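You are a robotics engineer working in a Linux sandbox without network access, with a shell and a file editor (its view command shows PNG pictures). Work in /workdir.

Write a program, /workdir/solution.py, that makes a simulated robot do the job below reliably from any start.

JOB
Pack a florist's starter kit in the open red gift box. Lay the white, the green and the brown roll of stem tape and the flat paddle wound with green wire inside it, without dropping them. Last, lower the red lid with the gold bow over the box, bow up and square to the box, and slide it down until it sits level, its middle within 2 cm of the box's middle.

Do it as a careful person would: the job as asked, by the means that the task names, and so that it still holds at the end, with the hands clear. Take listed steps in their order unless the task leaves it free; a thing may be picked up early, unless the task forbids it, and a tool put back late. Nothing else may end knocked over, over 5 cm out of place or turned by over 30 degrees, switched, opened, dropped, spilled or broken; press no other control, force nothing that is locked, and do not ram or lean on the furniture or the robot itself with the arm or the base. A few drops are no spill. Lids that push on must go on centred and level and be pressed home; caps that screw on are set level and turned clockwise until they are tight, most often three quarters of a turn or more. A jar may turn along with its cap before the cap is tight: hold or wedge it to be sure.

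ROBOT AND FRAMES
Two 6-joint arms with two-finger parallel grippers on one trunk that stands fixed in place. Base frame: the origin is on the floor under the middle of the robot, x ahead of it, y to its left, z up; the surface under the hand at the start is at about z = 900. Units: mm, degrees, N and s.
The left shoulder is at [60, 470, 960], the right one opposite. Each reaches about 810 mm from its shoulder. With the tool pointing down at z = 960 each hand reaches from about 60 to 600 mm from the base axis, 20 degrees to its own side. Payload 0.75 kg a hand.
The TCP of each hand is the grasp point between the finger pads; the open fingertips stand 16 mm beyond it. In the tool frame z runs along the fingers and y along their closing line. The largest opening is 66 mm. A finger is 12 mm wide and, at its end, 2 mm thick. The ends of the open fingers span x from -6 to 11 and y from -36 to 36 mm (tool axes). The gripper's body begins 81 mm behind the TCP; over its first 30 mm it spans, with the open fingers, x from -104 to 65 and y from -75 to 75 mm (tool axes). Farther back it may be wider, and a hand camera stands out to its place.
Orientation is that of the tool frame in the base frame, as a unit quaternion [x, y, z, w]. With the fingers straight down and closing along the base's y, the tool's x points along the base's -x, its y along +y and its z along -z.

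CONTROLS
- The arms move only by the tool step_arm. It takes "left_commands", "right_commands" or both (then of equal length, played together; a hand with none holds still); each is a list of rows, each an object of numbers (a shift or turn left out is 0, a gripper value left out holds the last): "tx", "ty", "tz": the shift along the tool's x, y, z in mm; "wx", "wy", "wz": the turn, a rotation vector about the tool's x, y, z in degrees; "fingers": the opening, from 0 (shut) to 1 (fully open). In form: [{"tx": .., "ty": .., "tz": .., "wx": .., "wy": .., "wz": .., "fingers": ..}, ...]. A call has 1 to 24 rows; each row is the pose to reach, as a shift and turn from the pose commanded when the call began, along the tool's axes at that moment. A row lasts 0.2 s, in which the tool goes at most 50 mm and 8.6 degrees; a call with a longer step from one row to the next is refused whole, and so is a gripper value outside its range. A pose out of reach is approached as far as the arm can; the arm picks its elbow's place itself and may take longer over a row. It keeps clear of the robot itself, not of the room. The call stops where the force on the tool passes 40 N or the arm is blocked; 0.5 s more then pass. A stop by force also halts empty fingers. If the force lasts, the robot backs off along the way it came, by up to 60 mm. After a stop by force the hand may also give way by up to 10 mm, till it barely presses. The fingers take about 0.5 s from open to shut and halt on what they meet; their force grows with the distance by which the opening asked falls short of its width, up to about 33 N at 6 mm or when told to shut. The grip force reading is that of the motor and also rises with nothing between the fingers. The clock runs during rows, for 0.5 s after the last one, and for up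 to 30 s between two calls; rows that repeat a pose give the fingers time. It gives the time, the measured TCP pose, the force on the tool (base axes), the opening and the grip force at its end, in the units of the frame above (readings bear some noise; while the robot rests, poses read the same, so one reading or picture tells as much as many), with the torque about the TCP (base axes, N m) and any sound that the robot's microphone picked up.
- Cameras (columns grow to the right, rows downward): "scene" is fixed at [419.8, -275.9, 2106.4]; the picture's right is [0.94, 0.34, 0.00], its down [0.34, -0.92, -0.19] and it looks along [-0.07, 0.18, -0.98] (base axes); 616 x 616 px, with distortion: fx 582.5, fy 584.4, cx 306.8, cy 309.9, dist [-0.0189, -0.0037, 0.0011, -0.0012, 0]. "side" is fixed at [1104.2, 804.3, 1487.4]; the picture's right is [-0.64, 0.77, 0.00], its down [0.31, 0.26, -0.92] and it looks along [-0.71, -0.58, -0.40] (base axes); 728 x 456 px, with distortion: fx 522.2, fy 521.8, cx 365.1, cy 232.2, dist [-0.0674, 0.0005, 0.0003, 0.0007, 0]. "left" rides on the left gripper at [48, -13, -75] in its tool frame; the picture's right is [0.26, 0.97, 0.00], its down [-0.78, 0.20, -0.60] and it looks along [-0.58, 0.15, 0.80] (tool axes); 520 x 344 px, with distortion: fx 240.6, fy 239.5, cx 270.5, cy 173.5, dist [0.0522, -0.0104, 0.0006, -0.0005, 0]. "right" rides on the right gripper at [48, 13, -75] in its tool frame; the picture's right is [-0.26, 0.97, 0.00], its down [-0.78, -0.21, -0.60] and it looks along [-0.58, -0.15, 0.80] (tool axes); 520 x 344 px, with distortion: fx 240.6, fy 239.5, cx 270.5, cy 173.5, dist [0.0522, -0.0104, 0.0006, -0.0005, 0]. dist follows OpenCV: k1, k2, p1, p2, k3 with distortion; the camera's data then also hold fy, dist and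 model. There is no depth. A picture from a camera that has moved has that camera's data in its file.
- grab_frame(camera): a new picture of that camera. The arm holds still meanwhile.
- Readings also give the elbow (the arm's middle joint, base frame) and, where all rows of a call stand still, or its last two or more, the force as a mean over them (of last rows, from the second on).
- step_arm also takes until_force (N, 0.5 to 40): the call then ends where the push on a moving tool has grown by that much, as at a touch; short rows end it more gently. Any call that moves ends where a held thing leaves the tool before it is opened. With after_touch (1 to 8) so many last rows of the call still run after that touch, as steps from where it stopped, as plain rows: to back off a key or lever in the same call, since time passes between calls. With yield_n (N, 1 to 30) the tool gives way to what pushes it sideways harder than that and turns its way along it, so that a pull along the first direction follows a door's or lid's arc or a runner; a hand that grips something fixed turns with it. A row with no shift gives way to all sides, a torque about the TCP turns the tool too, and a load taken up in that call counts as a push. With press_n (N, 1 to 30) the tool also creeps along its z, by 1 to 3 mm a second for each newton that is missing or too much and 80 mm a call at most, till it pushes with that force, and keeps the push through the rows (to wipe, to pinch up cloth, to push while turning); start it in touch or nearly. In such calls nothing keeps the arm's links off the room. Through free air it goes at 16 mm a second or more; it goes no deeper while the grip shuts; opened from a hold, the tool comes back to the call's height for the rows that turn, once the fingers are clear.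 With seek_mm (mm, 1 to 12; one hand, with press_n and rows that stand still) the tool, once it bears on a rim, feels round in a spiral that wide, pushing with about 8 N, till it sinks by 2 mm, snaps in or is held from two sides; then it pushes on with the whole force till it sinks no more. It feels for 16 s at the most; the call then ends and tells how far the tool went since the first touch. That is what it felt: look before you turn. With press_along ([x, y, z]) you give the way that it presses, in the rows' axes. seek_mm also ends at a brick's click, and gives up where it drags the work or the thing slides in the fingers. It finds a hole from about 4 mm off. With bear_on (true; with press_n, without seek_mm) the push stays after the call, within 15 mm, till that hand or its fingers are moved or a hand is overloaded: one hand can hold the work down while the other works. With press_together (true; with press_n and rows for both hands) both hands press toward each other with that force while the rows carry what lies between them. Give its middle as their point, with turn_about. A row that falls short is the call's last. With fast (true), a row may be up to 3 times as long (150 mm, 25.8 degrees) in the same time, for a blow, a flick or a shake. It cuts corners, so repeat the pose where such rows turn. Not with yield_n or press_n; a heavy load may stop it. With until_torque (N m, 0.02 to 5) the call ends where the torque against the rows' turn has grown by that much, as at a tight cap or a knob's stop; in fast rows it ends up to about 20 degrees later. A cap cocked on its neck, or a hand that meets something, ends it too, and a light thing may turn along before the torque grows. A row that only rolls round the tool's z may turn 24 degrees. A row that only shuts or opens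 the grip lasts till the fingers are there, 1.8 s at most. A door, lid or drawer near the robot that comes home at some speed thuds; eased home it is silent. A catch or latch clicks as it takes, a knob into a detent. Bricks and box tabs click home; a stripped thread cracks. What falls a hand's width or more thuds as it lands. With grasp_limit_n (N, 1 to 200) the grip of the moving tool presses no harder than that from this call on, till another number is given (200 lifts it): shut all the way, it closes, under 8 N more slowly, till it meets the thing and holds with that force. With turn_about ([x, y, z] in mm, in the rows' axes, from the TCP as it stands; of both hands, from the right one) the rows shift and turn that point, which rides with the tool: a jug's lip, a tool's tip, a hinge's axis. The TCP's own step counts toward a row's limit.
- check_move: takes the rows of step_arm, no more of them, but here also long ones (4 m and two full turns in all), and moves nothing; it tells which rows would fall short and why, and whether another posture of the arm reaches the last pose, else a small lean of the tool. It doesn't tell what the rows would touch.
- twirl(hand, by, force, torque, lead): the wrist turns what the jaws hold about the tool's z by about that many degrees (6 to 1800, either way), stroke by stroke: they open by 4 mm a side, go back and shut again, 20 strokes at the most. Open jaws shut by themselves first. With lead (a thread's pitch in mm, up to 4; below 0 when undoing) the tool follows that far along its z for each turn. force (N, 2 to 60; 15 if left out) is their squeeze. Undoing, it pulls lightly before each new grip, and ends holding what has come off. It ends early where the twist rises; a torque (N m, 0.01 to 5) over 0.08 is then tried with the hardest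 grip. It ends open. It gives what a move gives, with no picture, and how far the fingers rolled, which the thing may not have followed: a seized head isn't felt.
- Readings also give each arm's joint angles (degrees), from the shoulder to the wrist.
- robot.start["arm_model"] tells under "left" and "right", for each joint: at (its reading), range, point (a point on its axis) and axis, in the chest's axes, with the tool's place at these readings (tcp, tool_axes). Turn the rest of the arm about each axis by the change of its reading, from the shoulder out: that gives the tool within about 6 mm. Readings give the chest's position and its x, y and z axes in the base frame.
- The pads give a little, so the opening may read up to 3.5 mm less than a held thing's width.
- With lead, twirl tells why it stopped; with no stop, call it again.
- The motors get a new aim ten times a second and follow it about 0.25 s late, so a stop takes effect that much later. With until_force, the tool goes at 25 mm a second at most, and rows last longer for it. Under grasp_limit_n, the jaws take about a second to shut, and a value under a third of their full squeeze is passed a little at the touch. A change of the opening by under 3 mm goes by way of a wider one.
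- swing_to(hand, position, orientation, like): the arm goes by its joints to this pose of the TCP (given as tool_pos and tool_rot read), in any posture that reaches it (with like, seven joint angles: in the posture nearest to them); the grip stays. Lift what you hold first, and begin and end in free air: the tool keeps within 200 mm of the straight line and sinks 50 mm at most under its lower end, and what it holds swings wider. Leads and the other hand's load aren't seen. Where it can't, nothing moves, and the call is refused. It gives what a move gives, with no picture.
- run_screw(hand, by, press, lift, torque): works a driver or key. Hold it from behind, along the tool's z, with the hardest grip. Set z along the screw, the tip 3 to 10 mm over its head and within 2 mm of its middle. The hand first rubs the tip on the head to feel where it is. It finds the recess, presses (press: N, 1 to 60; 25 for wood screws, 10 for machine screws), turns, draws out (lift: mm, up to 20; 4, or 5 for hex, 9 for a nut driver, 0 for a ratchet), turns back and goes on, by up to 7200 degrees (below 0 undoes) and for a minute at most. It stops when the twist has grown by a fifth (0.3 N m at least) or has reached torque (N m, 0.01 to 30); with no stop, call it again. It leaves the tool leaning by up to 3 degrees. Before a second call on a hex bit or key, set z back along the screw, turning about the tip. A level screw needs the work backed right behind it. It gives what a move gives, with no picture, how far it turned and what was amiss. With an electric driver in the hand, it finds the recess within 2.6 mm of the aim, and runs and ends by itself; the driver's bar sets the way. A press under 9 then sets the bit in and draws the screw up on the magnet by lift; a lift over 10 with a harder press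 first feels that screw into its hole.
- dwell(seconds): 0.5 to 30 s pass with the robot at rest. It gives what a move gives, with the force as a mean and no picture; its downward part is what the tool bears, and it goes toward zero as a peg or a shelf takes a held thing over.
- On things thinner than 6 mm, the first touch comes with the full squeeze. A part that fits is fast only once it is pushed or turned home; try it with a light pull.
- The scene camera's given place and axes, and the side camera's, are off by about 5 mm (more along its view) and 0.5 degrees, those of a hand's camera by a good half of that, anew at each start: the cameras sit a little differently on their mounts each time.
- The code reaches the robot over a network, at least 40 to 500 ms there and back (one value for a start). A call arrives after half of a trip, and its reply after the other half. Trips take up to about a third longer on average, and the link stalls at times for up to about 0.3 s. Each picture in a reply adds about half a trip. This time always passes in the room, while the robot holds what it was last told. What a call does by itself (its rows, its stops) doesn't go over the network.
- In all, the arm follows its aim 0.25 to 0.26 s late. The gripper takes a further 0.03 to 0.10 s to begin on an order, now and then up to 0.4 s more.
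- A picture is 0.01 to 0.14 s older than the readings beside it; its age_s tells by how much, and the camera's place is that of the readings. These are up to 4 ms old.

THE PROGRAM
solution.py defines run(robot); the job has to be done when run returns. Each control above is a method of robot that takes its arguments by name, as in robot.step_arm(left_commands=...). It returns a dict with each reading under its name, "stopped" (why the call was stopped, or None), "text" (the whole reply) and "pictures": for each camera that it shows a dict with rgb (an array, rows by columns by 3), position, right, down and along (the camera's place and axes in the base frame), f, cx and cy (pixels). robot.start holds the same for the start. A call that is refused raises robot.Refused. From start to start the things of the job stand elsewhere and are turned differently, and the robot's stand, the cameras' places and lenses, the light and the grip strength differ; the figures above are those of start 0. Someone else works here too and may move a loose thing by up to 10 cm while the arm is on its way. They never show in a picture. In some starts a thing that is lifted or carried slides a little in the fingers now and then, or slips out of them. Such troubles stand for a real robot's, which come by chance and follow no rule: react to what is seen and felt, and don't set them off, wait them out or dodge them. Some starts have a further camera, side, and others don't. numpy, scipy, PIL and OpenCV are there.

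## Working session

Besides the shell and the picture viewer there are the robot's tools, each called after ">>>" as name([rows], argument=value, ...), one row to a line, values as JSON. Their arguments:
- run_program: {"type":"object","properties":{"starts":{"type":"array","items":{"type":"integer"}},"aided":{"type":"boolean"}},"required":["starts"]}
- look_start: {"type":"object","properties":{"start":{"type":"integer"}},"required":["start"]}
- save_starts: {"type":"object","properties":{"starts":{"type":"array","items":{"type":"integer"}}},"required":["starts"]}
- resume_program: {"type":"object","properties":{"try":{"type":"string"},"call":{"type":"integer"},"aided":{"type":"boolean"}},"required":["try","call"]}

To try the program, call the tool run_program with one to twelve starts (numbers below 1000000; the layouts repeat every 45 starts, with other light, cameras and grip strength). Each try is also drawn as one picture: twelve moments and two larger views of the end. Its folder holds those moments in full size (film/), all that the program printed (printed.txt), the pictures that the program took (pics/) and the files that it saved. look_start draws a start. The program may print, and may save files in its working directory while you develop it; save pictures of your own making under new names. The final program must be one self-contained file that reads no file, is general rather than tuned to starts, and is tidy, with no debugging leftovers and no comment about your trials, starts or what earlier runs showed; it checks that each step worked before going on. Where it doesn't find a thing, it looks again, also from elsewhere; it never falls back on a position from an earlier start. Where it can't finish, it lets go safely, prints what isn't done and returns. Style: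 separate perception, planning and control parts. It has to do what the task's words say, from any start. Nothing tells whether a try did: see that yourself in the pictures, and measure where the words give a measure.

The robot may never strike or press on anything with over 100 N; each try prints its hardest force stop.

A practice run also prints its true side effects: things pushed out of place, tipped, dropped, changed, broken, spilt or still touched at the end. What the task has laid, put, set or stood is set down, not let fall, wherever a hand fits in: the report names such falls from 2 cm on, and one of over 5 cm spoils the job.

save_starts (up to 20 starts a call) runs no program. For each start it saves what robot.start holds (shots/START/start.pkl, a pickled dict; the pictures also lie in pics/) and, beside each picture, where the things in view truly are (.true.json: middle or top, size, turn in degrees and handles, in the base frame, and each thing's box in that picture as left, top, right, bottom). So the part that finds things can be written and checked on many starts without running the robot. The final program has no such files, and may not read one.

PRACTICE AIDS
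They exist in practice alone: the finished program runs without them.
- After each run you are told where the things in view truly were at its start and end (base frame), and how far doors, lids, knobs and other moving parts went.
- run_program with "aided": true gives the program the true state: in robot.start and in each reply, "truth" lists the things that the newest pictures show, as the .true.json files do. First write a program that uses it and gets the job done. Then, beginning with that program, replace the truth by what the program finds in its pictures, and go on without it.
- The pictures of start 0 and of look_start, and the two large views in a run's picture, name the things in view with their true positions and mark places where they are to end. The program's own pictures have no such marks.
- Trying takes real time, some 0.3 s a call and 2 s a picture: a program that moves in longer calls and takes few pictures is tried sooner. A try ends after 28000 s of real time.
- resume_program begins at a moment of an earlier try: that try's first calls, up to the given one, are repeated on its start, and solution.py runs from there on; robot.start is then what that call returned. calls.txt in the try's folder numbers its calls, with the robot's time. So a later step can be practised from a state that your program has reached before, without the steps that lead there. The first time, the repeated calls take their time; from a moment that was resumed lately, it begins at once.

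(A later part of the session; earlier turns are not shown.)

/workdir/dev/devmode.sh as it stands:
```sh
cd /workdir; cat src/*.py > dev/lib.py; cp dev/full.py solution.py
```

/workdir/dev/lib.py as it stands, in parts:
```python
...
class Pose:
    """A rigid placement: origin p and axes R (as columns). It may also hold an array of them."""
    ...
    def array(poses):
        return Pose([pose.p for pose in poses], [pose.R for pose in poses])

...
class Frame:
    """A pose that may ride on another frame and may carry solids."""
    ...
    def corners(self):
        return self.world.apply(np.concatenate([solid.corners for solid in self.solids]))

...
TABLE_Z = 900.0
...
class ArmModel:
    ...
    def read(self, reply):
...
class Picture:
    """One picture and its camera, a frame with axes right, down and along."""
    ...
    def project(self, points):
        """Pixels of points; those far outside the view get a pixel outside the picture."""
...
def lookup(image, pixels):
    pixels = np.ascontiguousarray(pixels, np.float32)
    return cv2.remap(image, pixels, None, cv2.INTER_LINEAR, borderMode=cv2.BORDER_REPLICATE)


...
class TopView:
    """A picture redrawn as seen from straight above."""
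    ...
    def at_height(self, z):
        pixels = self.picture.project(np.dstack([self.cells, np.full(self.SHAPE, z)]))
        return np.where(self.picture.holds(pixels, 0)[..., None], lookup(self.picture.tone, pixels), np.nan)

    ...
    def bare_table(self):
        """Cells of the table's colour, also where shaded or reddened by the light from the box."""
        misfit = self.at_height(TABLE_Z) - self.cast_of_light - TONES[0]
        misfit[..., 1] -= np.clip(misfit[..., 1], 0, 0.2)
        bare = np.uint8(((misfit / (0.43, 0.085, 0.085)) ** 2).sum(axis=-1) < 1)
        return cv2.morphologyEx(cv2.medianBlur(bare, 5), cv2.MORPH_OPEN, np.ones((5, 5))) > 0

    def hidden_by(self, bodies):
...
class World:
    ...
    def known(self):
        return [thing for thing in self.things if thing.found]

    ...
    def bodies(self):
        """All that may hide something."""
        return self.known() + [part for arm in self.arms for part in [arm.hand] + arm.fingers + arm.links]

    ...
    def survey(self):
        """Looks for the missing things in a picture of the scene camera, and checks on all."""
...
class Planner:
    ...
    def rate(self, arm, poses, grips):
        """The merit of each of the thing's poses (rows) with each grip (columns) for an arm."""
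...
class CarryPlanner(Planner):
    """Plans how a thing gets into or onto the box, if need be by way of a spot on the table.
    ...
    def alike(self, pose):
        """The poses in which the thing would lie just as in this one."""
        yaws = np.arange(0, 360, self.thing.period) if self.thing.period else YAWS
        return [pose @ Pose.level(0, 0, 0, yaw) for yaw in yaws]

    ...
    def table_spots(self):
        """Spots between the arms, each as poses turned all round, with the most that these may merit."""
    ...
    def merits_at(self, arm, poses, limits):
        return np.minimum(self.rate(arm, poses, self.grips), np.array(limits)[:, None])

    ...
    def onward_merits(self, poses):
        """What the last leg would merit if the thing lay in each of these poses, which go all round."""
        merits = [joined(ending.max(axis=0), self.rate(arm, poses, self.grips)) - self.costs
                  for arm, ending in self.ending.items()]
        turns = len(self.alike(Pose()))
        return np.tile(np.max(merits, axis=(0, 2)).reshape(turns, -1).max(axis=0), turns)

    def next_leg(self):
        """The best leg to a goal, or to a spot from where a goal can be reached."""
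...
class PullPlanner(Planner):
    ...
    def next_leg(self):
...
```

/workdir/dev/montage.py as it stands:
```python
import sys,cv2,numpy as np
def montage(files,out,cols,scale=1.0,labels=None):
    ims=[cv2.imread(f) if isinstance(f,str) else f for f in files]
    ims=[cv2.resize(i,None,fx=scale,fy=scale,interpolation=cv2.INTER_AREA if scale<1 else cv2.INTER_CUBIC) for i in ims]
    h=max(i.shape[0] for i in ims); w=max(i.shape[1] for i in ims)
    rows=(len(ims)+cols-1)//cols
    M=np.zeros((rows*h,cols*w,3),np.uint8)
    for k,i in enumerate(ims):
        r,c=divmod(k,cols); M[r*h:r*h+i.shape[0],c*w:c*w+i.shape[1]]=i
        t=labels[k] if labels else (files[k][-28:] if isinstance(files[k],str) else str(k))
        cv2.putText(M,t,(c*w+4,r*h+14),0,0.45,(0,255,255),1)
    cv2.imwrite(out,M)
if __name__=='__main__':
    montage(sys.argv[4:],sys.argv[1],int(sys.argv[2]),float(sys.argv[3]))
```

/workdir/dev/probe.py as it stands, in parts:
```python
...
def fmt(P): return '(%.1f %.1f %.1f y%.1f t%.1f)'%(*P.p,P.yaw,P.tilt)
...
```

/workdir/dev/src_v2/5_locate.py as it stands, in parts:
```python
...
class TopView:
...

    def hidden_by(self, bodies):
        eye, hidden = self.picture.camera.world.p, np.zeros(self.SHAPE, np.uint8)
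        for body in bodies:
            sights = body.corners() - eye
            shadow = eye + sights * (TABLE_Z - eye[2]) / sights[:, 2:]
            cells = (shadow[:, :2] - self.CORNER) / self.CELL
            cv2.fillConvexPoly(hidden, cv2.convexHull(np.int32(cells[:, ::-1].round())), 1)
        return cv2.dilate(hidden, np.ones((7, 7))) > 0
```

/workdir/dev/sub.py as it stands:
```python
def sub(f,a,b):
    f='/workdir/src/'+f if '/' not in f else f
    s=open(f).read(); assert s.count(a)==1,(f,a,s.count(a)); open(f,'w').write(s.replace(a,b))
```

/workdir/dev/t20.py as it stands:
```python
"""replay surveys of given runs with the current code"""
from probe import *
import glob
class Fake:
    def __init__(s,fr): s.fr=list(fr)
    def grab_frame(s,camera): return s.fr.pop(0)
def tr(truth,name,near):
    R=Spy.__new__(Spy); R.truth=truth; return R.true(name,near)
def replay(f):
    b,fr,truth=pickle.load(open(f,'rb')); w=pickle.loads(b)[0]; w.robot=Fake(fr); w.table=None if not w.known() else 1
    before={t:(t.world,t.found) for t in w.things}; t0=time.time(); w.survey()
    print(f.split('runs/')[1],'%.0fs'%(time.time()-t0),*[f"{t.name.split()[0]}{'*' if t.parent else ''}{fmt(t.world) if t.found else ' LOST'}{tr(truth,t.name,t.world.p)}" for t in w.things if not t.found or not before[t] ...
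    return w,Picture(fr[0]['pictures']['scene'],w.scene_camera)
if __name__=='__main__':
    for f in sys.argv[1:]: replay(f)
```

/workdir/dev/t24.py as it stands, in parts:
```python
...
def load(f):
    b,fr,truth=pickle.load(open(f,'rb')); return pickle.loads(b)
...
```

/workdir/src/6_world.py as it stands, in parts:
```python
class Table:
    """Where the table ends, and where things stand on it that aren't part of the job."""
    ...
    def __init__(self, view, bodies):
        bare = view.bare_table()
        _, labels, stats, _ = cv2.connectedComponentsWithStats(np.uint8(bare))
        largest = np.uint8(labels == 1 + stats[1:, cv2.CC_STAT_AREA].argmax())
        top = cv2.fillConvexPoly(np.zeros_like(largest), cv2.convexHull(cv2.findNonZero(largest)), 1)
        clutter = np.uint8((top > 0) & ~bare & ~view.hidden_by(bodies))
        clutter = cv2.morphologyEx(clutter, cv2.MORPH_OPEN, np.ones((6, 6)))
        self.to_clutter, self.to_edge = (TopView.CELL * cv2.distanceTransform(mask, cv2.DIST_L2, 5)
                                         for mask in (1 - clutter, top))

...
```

View /tmp/m.png

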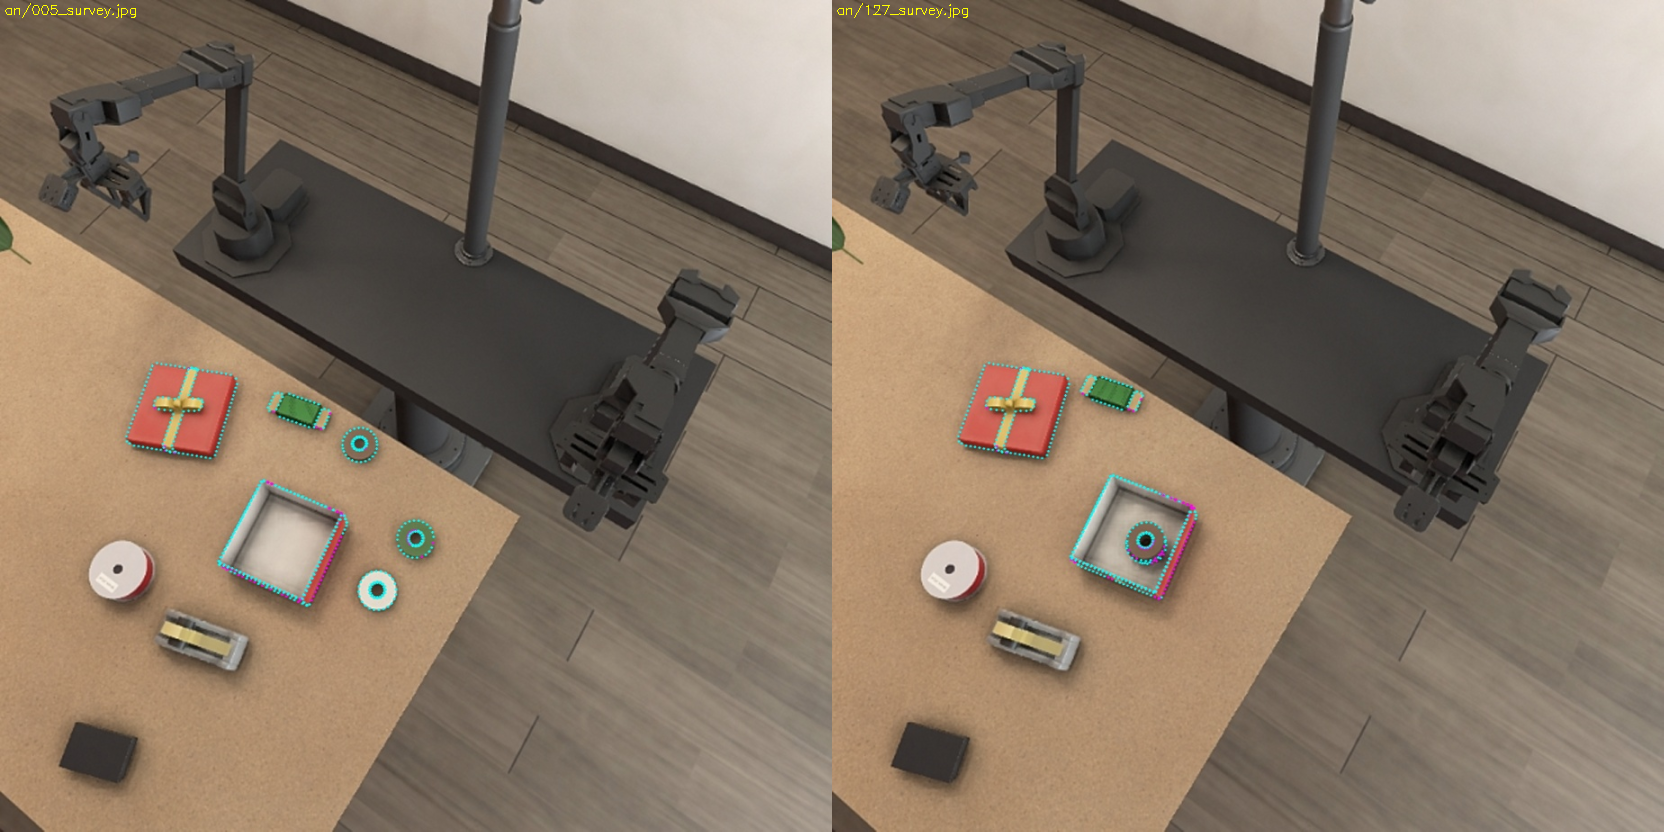

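```bash
cd /workdir/dev; cat > t27.py <<'E'
from t20 import *
f=sys.argv[1]
b,fr,truth=pickle.load(open(f,'rb')); w=pickle.loads(b)[0]; w.robot=Fake(fr); w.table=1; w.survey()
t=next(t for t in w.kit+[w.lid] if t.parent is not w.box)
p=CarryPlanner(w,t,0)
print(t.name,len(p.goals),{a.side:(m.max(),np.isfinite(m).sum(),np.isfinite(m).any(0).astype(int)) for a,m in p.ending.items()})
for a,m in p.ending.items():
    for i in np.argsort(-m.max(1))[:8]: print(fmt(p.goals[i][0]),p.goals[i][1],m[i])
starts=Pose.array(p.alike(t.world))
for a in w.arms: print(a.side,p.rate(a,starts,p.grips))
for poses,room in p.table_spots():
    on=p.onward_merits(poses)
    lim=np.minimum(on,room)
    print(poses.p[0,:2],'room %.1f onward %.1f lim %.1f'%(room.max(),on.max(),lim.max()),[p.merits_at(a,poses,lim).max().round(1) for a in w.arms]) if on.max()>-np.inf else None
l=p.next_leg(); print(l and (l.arm.side,l.merit,fmt(l.end)))
E
python t27.py ../runs/022_start145/st/089_survey.pkl
```

```text
paddle 204 {'left': (np.float64(7.112658412876566), np.int64(326), array([0, 0, 1, 1, 1, 1, 0, 0, 1, 1, 1, 1]))}
(560.8 111.3 942.8 y11.2 t0.0) 7.112658412876566 [-inf -inf -inf -inf 3.34 5.63 -inf -inf -inf 2.58 4.92 7.11]
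(560.8 111.3 942.8 y-33.8 t0.0) 6.532719845053677 [-inf -inf -inf 5.71 6.47 2.73 -inf -inf 3.82 2.03 -inf -inf]
(560.8 111.3 942.8 y-3.8 t0.0) 6.6211193145429625 [-inf -inf -inf 3.31 6.42 3.31 -inf -inf 2.42 5.56 2.82 -inf]
(559.5 118.2 942.8 y11.2 t0.0) 6.825163483827159 [-inf -inf -inf 1.72 4.16 4.23 -inf -inf -inf 3.39 5.75 4.21]
(567.7 112.7 942.8 y11.2 t0.0) 5.646693168219592 [-inf -inf -inf -inf 2.77 5.08 -inf -inf -inf 2.01 4.37 5.65]
(567.7 112.7 942.8 y-3.8 t0.0) 5.646693168219546 [-inf -inf -inf 2.7  5.65 3.32 -inf -inf 1.8  4.96 2.83 -inf]
(560.6 118.1 942.8 y11.2 t0.0) 6.846857253248171 [-inf -inf -inf 1.59 4.03 4.53 -inf -inf -inf 3.26 5.63 4.51]
(563.9 116.1 942.8 y11.2 t0.0) 6.7517590025318075 [-inf -inf -inf -inf 3.5  5.52 -inf -inf -inf 2.73 5.1  5.5 ]
left [[-inf -inf -inf -inf -inf -inf -inf -inf -inf -inf -inf -inf]
 [-inf -inf -inf -inf -inf -inf -inf -inf -inf -inf -inf -inf]]
right [[-inf -inf -inf -inf -inf -inf -inf -inf -inf -inf -inf -inf]
 [-inf -inf -inf -inf -inf -inf -inf -inf -inf -inf -inf -inf]]
[360. -70.] room 11.0 onward 1.9 lim 1.9 [np.float64(1.9), np.float64(-inf)]
[360. -35.] room 11.0 onward 4.6 lim 2.0 [np.float64(2.0), np.float64(-inf)]
[360.   0.] room 11.0 onward 4.7 lim 2.0 [np.float64(2.0), np.float64(-inf)]
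[360.  35.] room 11.0 onward 5.1 lim 2.0 [np.float64(2.0), np.float64(-inf)]
[360.  70.] room 11.0 onward 5.1 lim 1.9 [np.float64(1.9), np.float64(-inf)]
[360. 105.] room 11.0 onward 5.1 lim -inf [np.float64(-inf), np.float64(-inf)]
[360. 140.] room 11.0 onward 4.7 lim -inf [np.float64(-inf), np.float64(-inf)]
[360. 175.] room 11.0 onward 3.6 lim -inf [np.float64(-inf), np.float64(-inf)]
[360. 210.] room 11.0 onward 0.8 lim -inf [np.float64(-inf), np.float64(-inf)]
[ 395. -140.] room 11.0 onward 0.5 lim -inf [np.float64(-inf), np.float64(-inf)]
[ 395. -105.] room 11.0 onward 3.9 lim 3.9 [np.float64(3.9), np.float64(3.9)]
[395. -70.] room 11.0 onward 4.8 lim 4.8 [np.float64(4.8), np.float64(4.8)]
[395. -35.] room 11.0 onward 5.2 lim 5.2 [np.float64(5.2), np.float64(5.2)]
[395.   0.] room 11.0 onward 4.5 lim 4.5 [np.float64(4.5), np.float64(4.5)]
[395.  35.] room 11.0 onward 4.5 lim 4.5 [np.float64(4.5), np.float64(4.3)]
[395.  70.] room 11.0 onward 4.5 lim 4.5 [np.float64(4.5), np.float64(4.3)]
[395. 105.] room 11.0 onward 4.3 lim 4.3 [np.float64(4.3), np.float64(4.3)]
[395. 140.] room 11.0 onward 5.0 lim 5.0 [np.float64(5.0), np.float64(2.4)]
[395. 175.] room 11.0 onward 5.1 lim 5.1 [np.float64(5.1), np.float64(-inf)]
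[395. 210.] room 11.0 onward 5.1 lim 5.1 [np.float64(5.1), np.float64(-inf)]
[395. 245.] room 11.0 onward 5.1 lim 5.1 [np.float64(5.1), np.float64(-inf)]
[395. 280.] room 11.0 onward 5.2 lim 5.2 [np.float64(5.2), np.float64(-inf)]
[395. 315.] room 11.0 onward 5.2 lim 5.2 [np.float64(5.2), np.float64(-inf)]
[ 430. -140.] room 11.0 onward 1.5 lim -inf [np.float64(-inf), np.float64(-inf)]
[ 430. -105.] room 11.0 onward 3.9 lim 3.9 [np.float64(3.9), np.float64(3.9)]
[430. -70.] room 11.0 onward 4.8 lim 4.8 [np.float64(4.8), np.float64(4.8)]
[430. -35.] room 11.0 onward 5.2 lim 5.2 [np.float64(5.2), np.float64(5.2)]
[430.   0.] room 11.0 onward 5.2 lim 5.2 [np.float64(5.2), np.float64(4.5)]
[430.  35.] room 11.0 onward 5.2 lim 5.2 [np.float64(5.2), np.float64(1.9)]
[430.  70.] room 11.0 onward 5.2 lim 3.7 [np.float64(3.7), np.float64(-inf)]
[430. 105.] room 11.0 onward 5.2 lim 0.6 [np.float64(0.6), np.float64(-inf)]
[430. 140.] room 11.0 onward 5.2 lim 4.2 [np.float64(4.2), np.float64(-inf)]
[430. 175.] room 11.0 onward 5.2 lim 5.1 [np.float64(5.1), np.float64(-inf)]
[430. 210.] room 11.0 onward 5.2 lim 5.2 [np.float64(5.2), np.float64(-inf)]
[430. 245.] room 11.0 onward 5.2 lim 5.2 [np.float64(5.2), np.float64(-inf)]
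[430. 280.] room 11.0 onward 5.2 lim 5.2 [np.float64(5.2), np.float64(-inf)]
[430. 315.] room 11.0 onward 5.2 lim 5.2 [np.float64(5.2), np.float64(-inf)]
[ 465. -105.] room 11.0 onward 2.6 lim -inf [np.float64(-inf), np.float64(-inf)]
[465. -70.] room 11.0 onward 4.8 lim 4.8 [np.float64(4.8), np.float64(4.2)]
[465. -35.] room 11.0 onward 4.8 lim 4.8 [np.float64(4.8), np.float64(4.6)]
[465.   0.] room 6.4 onward 4.9 lim -inf [np.float64(-inf), np.float64(-inf)]
[465. 210.] room 11.0 onward 5.2 lim 4.7 [np.float64(4.7), np.float64(-inf)]
[465. 245.] room 11.0 onward 5.2 lim 5.2 [np.float64(5.2), np.float64(-inf)]
[465. 280.] room 11.0 onward 5.2 lim 5.2 [np.float64(5.2), np.float64(-inf)]
[465. 315.] room 11.0 onward 5.2 lim 5.2 [np.float64(5.2), np.float64(-inf)]
[500. -70.] room 11.0 onward 1.1 lim 1.1 [np.float64(1.1), np.float64(1.1)]
[500. -35.] room 8.0 onward 2.6 lim 2.6 [np.float64(2.6), np.float64(2.6)]
[500. 210.] room 11.0 onward 5.2 lim -inf [np.float64(-inf), np.float64(-inf)]
[500. 245.] room 11.0 onward 5.2 lim 5.2 [np.float64(5.2), np.float64(-inf)]
[500. 280.] room 11.0 onward 5.2 lim 5.2 [np.float64(5.2), np.float64(-inf)]
[500. 315.] room 11.0 onward 5.2 lim 5.2 [np.float64(5.2), np.float64(-inf)]
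[535. 210.] room 4.9 onward 5.2 lim -inf [np.float64(-inf), np.float64(-inf)]
[535. 245.] room 11.0 onward 5.2 lim 5.2 [np.float64(5.2), np.float64(-inf)]
[535. 280.] room 11.0 onward 5.2 lim 5.2 [np.float64(5.2), np.float64(-inf)]
[535. 315.] room 11.0 onward 5.2 lim 5.2 [np.float64(5.2), np.float64(-inf)]
[570. 245.] room 11.0 onward 5.2 lim 5.2 [np.float64(5.2), np.float64(-inf)]
[570. 280.] room 11.0 onward 5.2 lim 5.2 [np.float64(5.2), np.float64(-inf)]
[570. 315.] room 11.0 onward 5.2 lim 5.2 [np.float64(5.2), np.float64(-inf)]
[605. 245.] room 11.0 onward 5.2 lim 5.2 [np.float64(5.2), np.float64(-inf)]
[605. 280.] room 11.0 onward 5.2 lim 5.2 [np.float64(5.2), np.float64(-inf)]
[605. 315.] room 11.0 onward 5.2 lim 5.2 [np.float64(5.2), np.float64(-inf)]
None
```

```bash
cd /workdir/dev; cat > t28.py <<'E'
from t20 import *
def tabimg(f):
    b,fr,truth=pickle.load(open(f,'rb')); w=pickle.loads(b)[0]; w.robot=Fake(fr); w.table=1 if w.known() else None; w.survey()
    pic=Picture(fr[0]['pictures']['scene'],w.scene_camera); view=TopView(pic)
    px=pic.project(np.dstack([view.cells,np.full(view.SHAPE,TABLE_Z)])); im=lookup(pic.rgb,px)[...,::-1].astype(np.uint8).copy()
    im2=im.copy()
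    im2[w.table.to_clutter==0]=(255,0,255); im2[(w.table.to_edge>0)&(w.table.to_edge<4)]=(0,255,255)
    return im,im2
if __name__=='__main__':
    cv2.imwrite('/tmp/m.png',cv2.resize(np.vstack([np.hstack(tabimg(f)) for f in sys.argv[1:]]),None,fx=1.8,fy=1.8))
E
python t28.py ../runs/022_start145/st/089_survey.pkl ../runs/022_start145/st/005_survey.pkl
```

```text
(no output)
```

View /tmp/m.png

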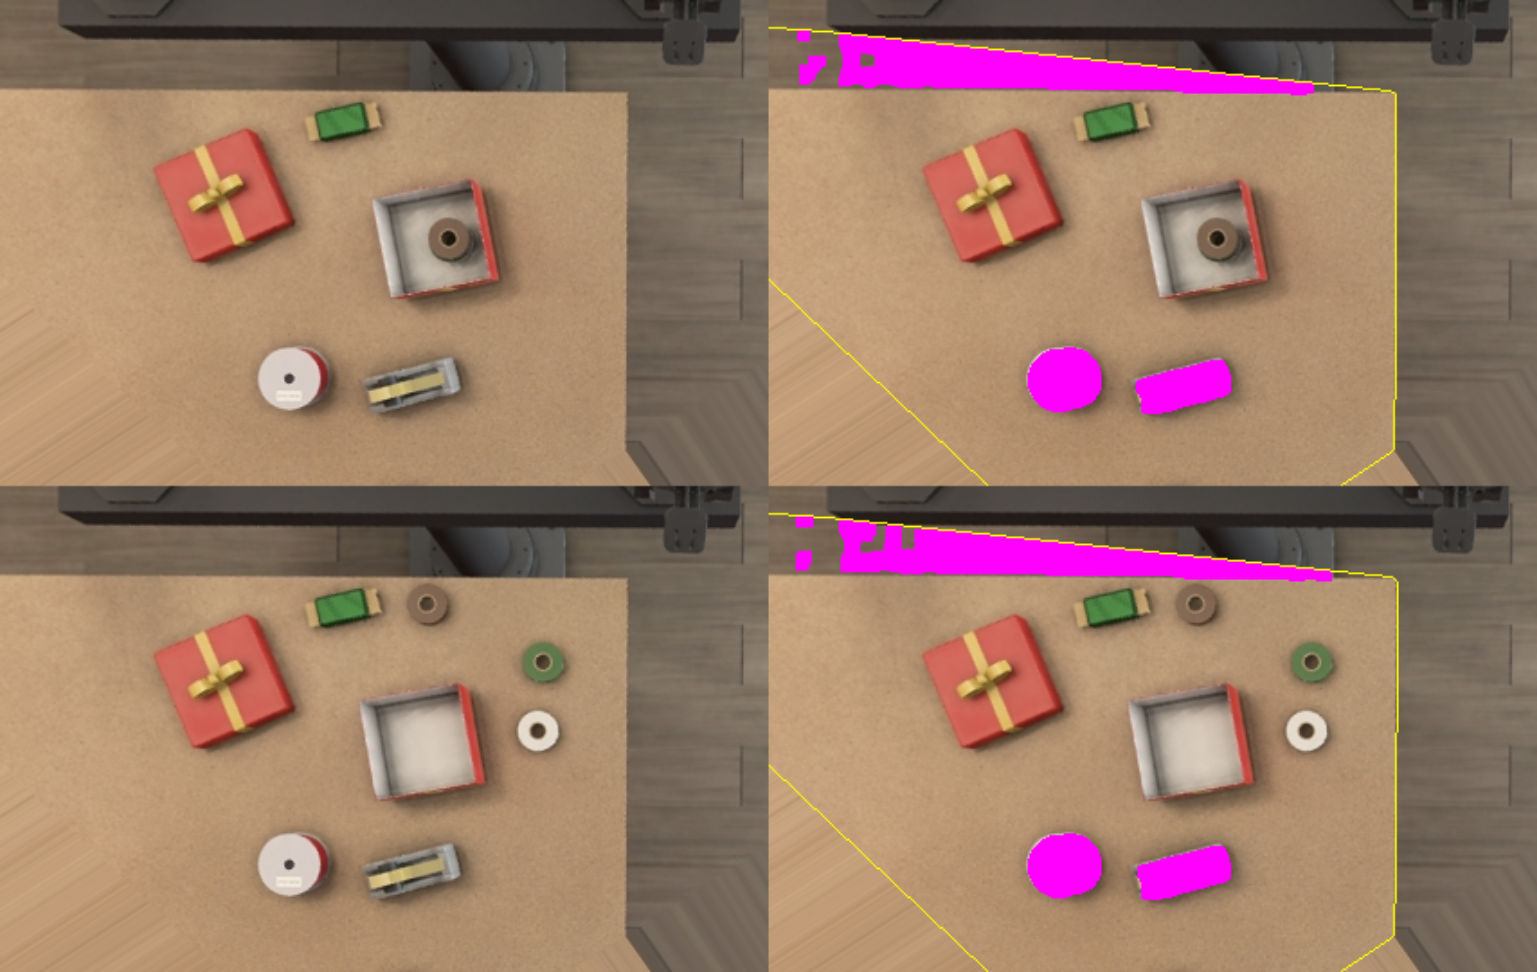

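```bash
cd /workdir/dev; cat > t29.py <<'E'
"""cache top views (first survey of each run) for table-mask work"""
from t20 import *
out={}
for d in sorted(glob.glob('/workdir/runs/01[4-9]_*')+glob.glob('/workdir/runs/02*')):
    F=sorted(glob.glob(d+'/st/*survey.pkl'))
    s=int(d.split('start')[1])
    if len(F)<2 or s in out: continue
    try:
        b,fr,truth=pickle.load(open(F[1],'rb')); w=pickle.loads(b)[0]
        b0,fr0,truth=pickle.load(open(F[0],'rb'))
        for t in w.things: t.height=t.solids[0].corners[:,2].max()
    except Exception as e: print(d,e); continue
    w.robot=Fake(fr); w.table=1; w.survey()
    pic=Picture(fr[0]['pictures']['scene'],w.scene_camera); view=TopView(pic)
    out[s]=(fr[0]['pictures']['scene'],w.scene_camera.pose,view.hidden_by(w.bodies()))
pickle.dump(out,open('/tmp/tops.pkl','wb')); print(len(out),sorted(out))
E
time python t29.py; ls ../shots | wc -l
```

```text
56 [3, 18, 65, 66, 67, 68, 69, 70, 71, 72, 73, 74, 90, 91, 92, 94, 95, 96, 97, 98, 99, 100, 101, 102, 103, 104, 105, 106, 107, 108, 110, 113, 117, 119, 135, 136, 137, 138, 139, 140, 141, 142, 143, 144, 145, 147, 149, 151, 154, 155, 156, 157, 159, 160, 161, 184]
30
real	0m50.409s
user	1m12.038s
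sys	0m2.285s
```

```bash
cd /workdir/dev; cat > t30.py <<'E'
from util import *
T=pickle.load(open('/tmp/tops.pkl','rb'))
def hull(bare):
    _,labels,stats,_=cv2.connectedComponentsWithStats(np.uint8(bare),connectivity=4)
    largest=np.uint8(labels==1+stats[1:,cv2.CC_STAT_AREA].argmax())
    return cv2.convexHull(cv2.findNonZero(largest))
def steep(view):
    t=cv2.GaussianBlur(view.at_height(TABLE_Z)[...,0],(0,0),1.5)
    return np.hypot(*np.gradient(t))
ims=[]
thr=float(sys.argv[1]); a,b=int(sys.argv[2]),int(sys.argv[3])
for s in sorted(T)[a:b]:
    data,pose,hid=T[s]; pic=Picture(data,Frame(pose)); view=TopView(pic)
    px=pic.project(np.dstack([view.cells,np.full(view.SHAPE,TABLE_Z)])); im=lookup(pic.rgb,px)[...,::-1].astype(np.uint8).copy()
    bare=view.bare_table(); g=steep(view)
    sm=cv2.morphologyEx(np.uint8(bare&(g<thr)),cv2.MORPH_OPEN,np.ones((5,5)))
    im[bare&(sm==0)]=(255,100,0)
    cv2.polylines(im,[hull(bare)],True,(255,0,255),1); cv2.polylines(im,[hull(sm)],True,(0,255,255),1)
    cv2.putText(im,str(s),(5,262),0,0.6,(255,255,255),2); ims.append(im)
while len(ims)%5: ims.append(0*ims[0])
cv2.imwrite('/tmp/m.png',np.vstack([np.hstack(ims[i:i+5]) for i in range(0,len(ims),5)]))
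E
python t30.py 0.012 26 56
```

```text
(no output)
```

View /tmp/m.png

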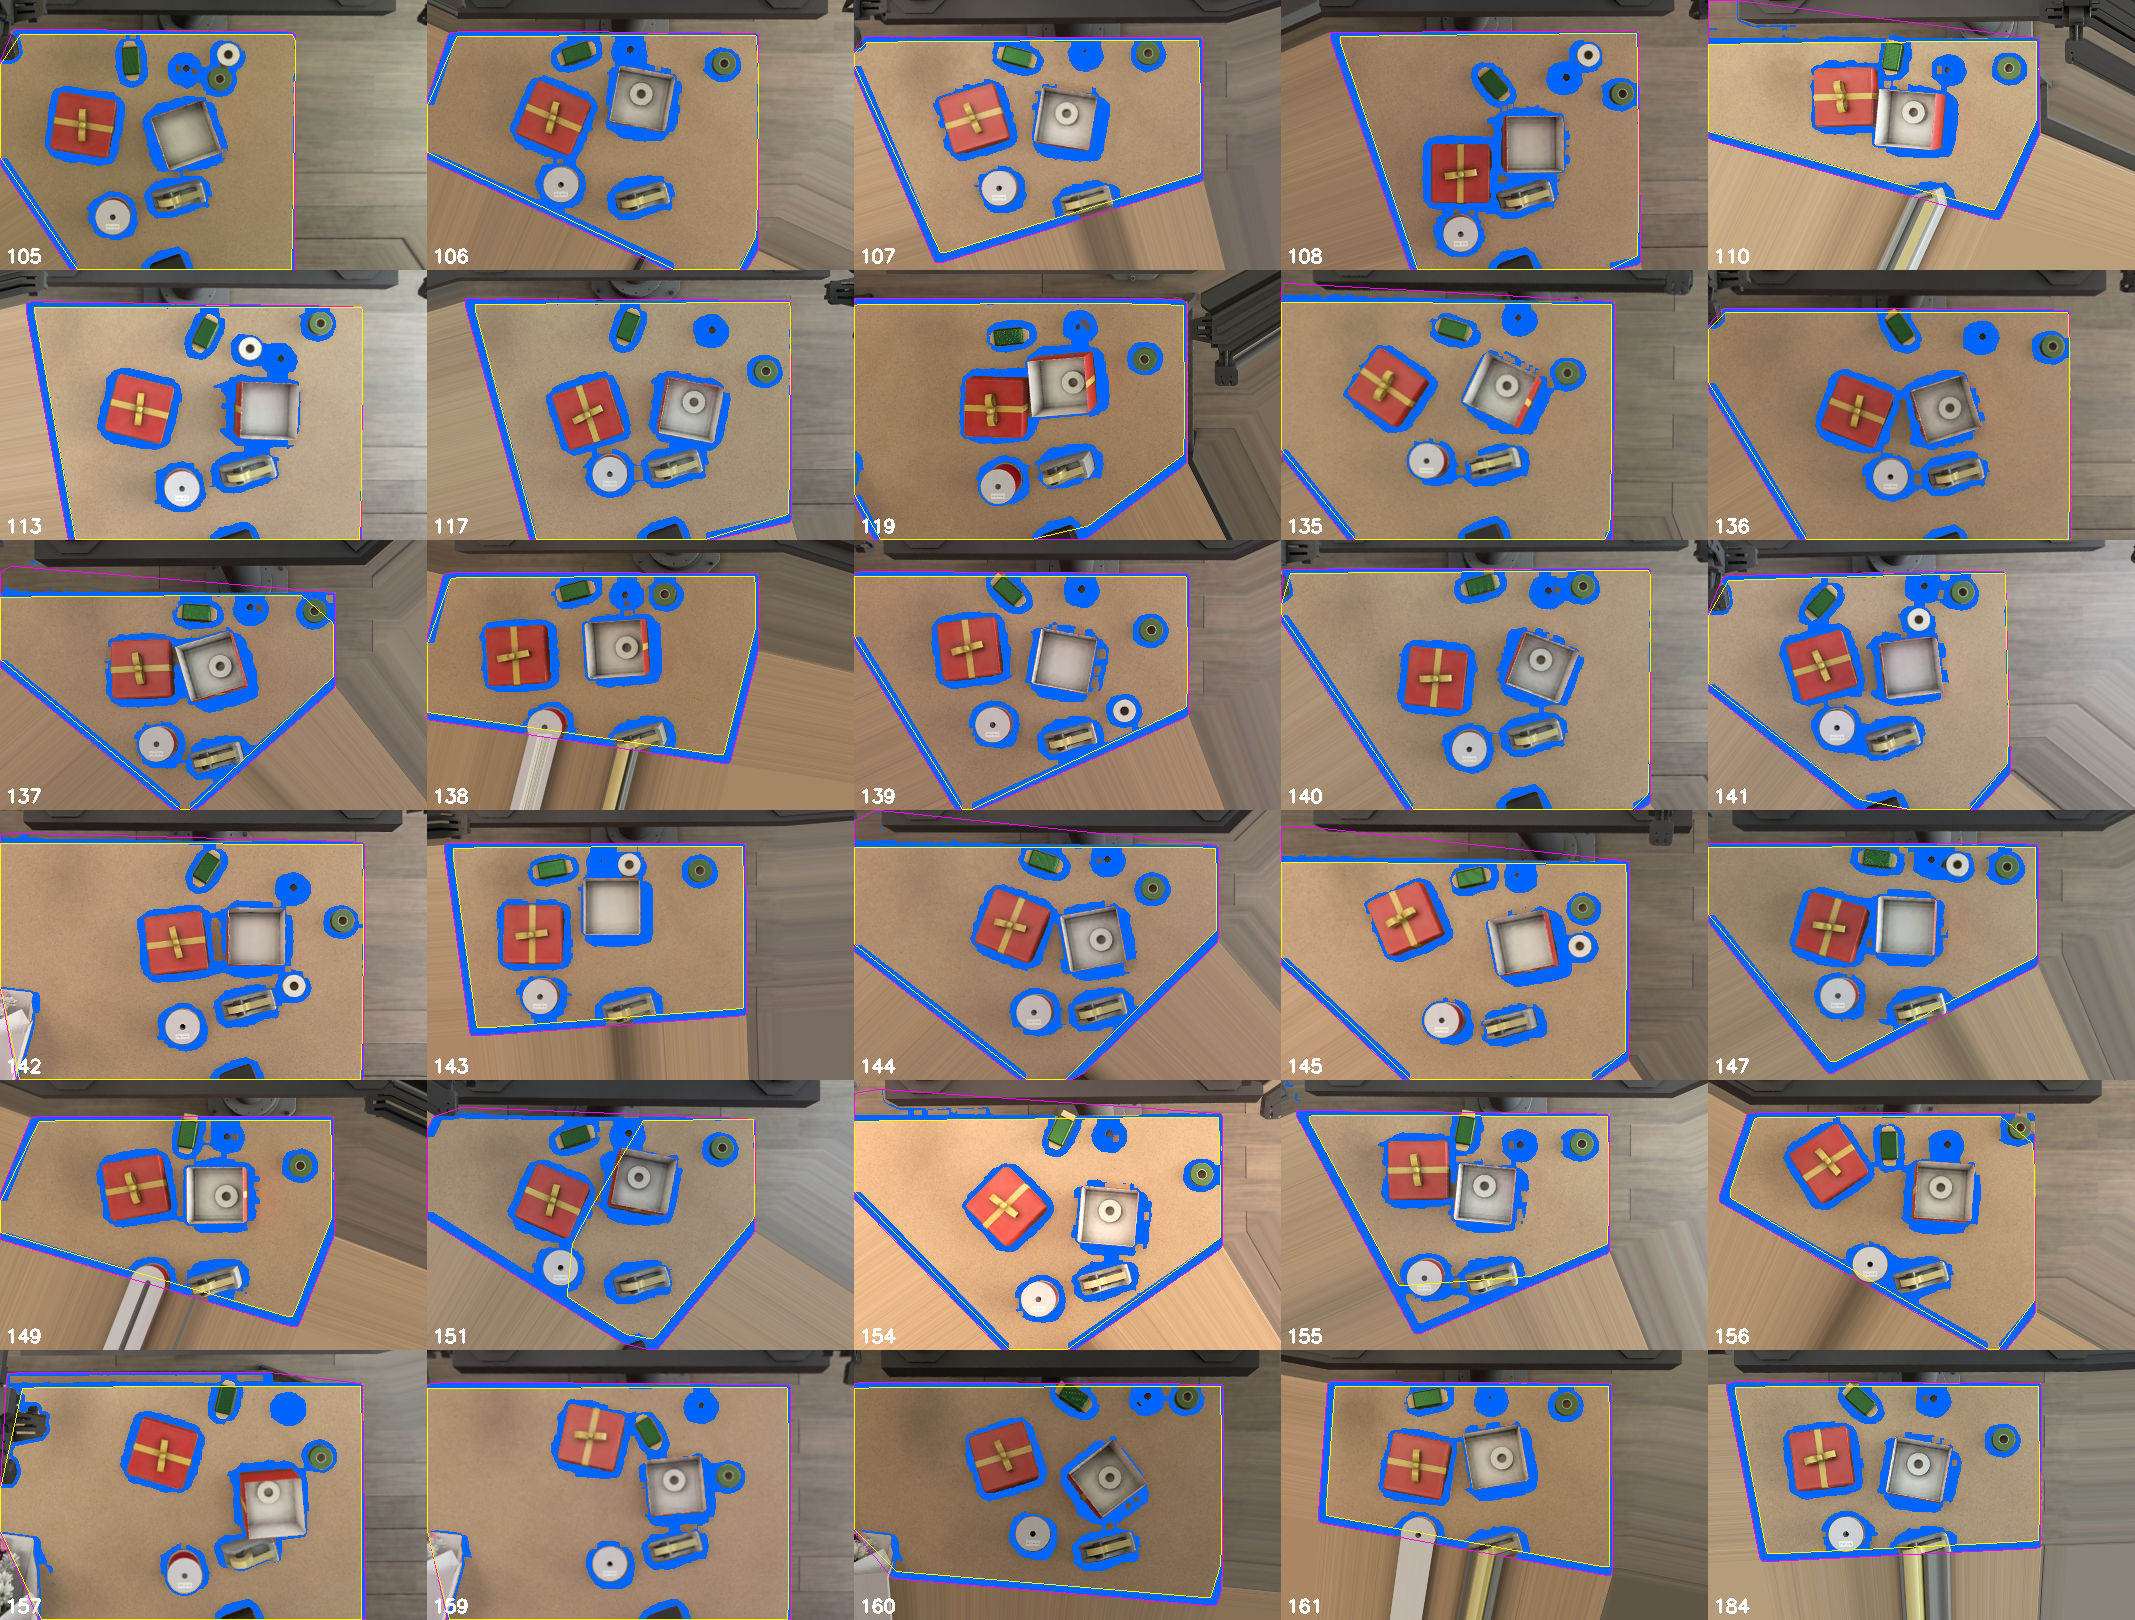

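```bash
cd /workdir/dev; python - <<'E'
from sub import sub
sub('4_perception.py','''    def hidden_by(self, bodies):
''','''    def table_top(self):
        """The hull of the bare cells that join the table's middle with no step in brightness."""
        brightness = cv2.GaussianBlur(self.at_height(TABLE_Z)[..., 0], (0, 0), 1.5)
        even = np.uint8(self.bare_table() & (np.hypot(*np.gradient(brightness)) < 0.015))
        labels = cv2.connectedComponents(cv2.morphologyEx(even, cv2.MORPH_OPEN, np.ones((5, 5))))[1]
        cells = cv2.findNonZero(np.uint8(np.isin(labels, labels[80:180, 105:265]) & (labels > 0)))
        return cv2.fillConvexPoly(np.zeros_like(even), cv2.convexHull(cells), 1)

    def hidden_by(self, bodies):
''') if 'def hidden_by' in open('/workdir/src/4_perception.py').read() else sub('5_locate.py','''    def hidden_by(self, bodies):
''','''    def table_top(self):
        """The hull of the bare cells that join the table's middle with no step in brightness."""
        brightness = cv2.GaussianBlur(self.at_height(TABLE_Z)[..., 0], (0, 0), 1.5)
        even = np.uint8(self.bare_table() & (np.hypot(*np.gradient(brightness)) < 0.015))
        labels = cv2.connectedComponents(cv2.morphologyEx(even, cv2.MORPH_OPEN, np.ones((5, 5))))[1]
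        cells = cv2.findNonZero(np.uint8(np.isin(labels, labels[80:180, 105:265]) & (labels > 0)))
        return cv2.fillConvexPoly(np.zeros_like(even), cv2.convexHull(cells), 1)

    def hidden_by(self, bodies):
''')
sub('6_world.py','''        bare = view.bare_table()
        _, labels, stats, _ = cv2.connectedComponentsWithStats(np.uint8(bare))
        largest = np.uint8(labels == 1 + stats[1:, cv2.CC_STAT_AREA].argmax())
        top = cv2.fillConvexPoly(np.zeros_like(largest), cv2.convexHull(cv2.findNonZero(largest)), 1)
        clutter = np.uint8((top > 0) & ~bare & ~view.hidden_by(bodies))
''','''        top = view.table_top()
        clutter = np.uint8((top > 0) & ~view.bare_table() & ~view.hidden_by(bodies))
''')
E
cd ..; sh dev/devmode.sh; cd dev; cat > t30.py <<'E'
from util import *
T=pickle.load(open('/tmp/tops.pkl','rb'))
ims=[]
for s in sorted(T):
    data,pose,hid=T[s]; pic=Picture(data,Frame(pose)); view=TopView(pic); view.hidden_by=lambda b:hid
    px=pic.project(np.dstack([view.cells,np.full(view.SHAPE,TABLE_Z)])); im=lookup(pic.rgb,px)[...,::-1].astype(np.uint8).copy()
    t=Table(view,[]); im[t.to_clutter==0]=(255,0,255); im[(t.to_edge>0)&(t.to_edge<7)]=(0,255,255)
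    cv2.putText(im,str(s),(5,262),0,0.9,(255,255,255),2); ims.append(im)
while len(ims)%7: ims.append(0*ims[0])
cv2.imwrite('/tmp/m.png',cv2.resize(np.vstack([np.hstack(ims[i:i+7]) for i in range(0,len(ims),7)]),None,fx=.66,fy=.66,interpolation=cv2.INTER_AREA))
E
python t30.py; python t27.py ../runs/022_start145/st/089_survey.pkl | tail -1
```

```text
('left', np.float64(5.213163106390493), '(560.8 111.3 942.8 y-33.8 t0.0)')
```

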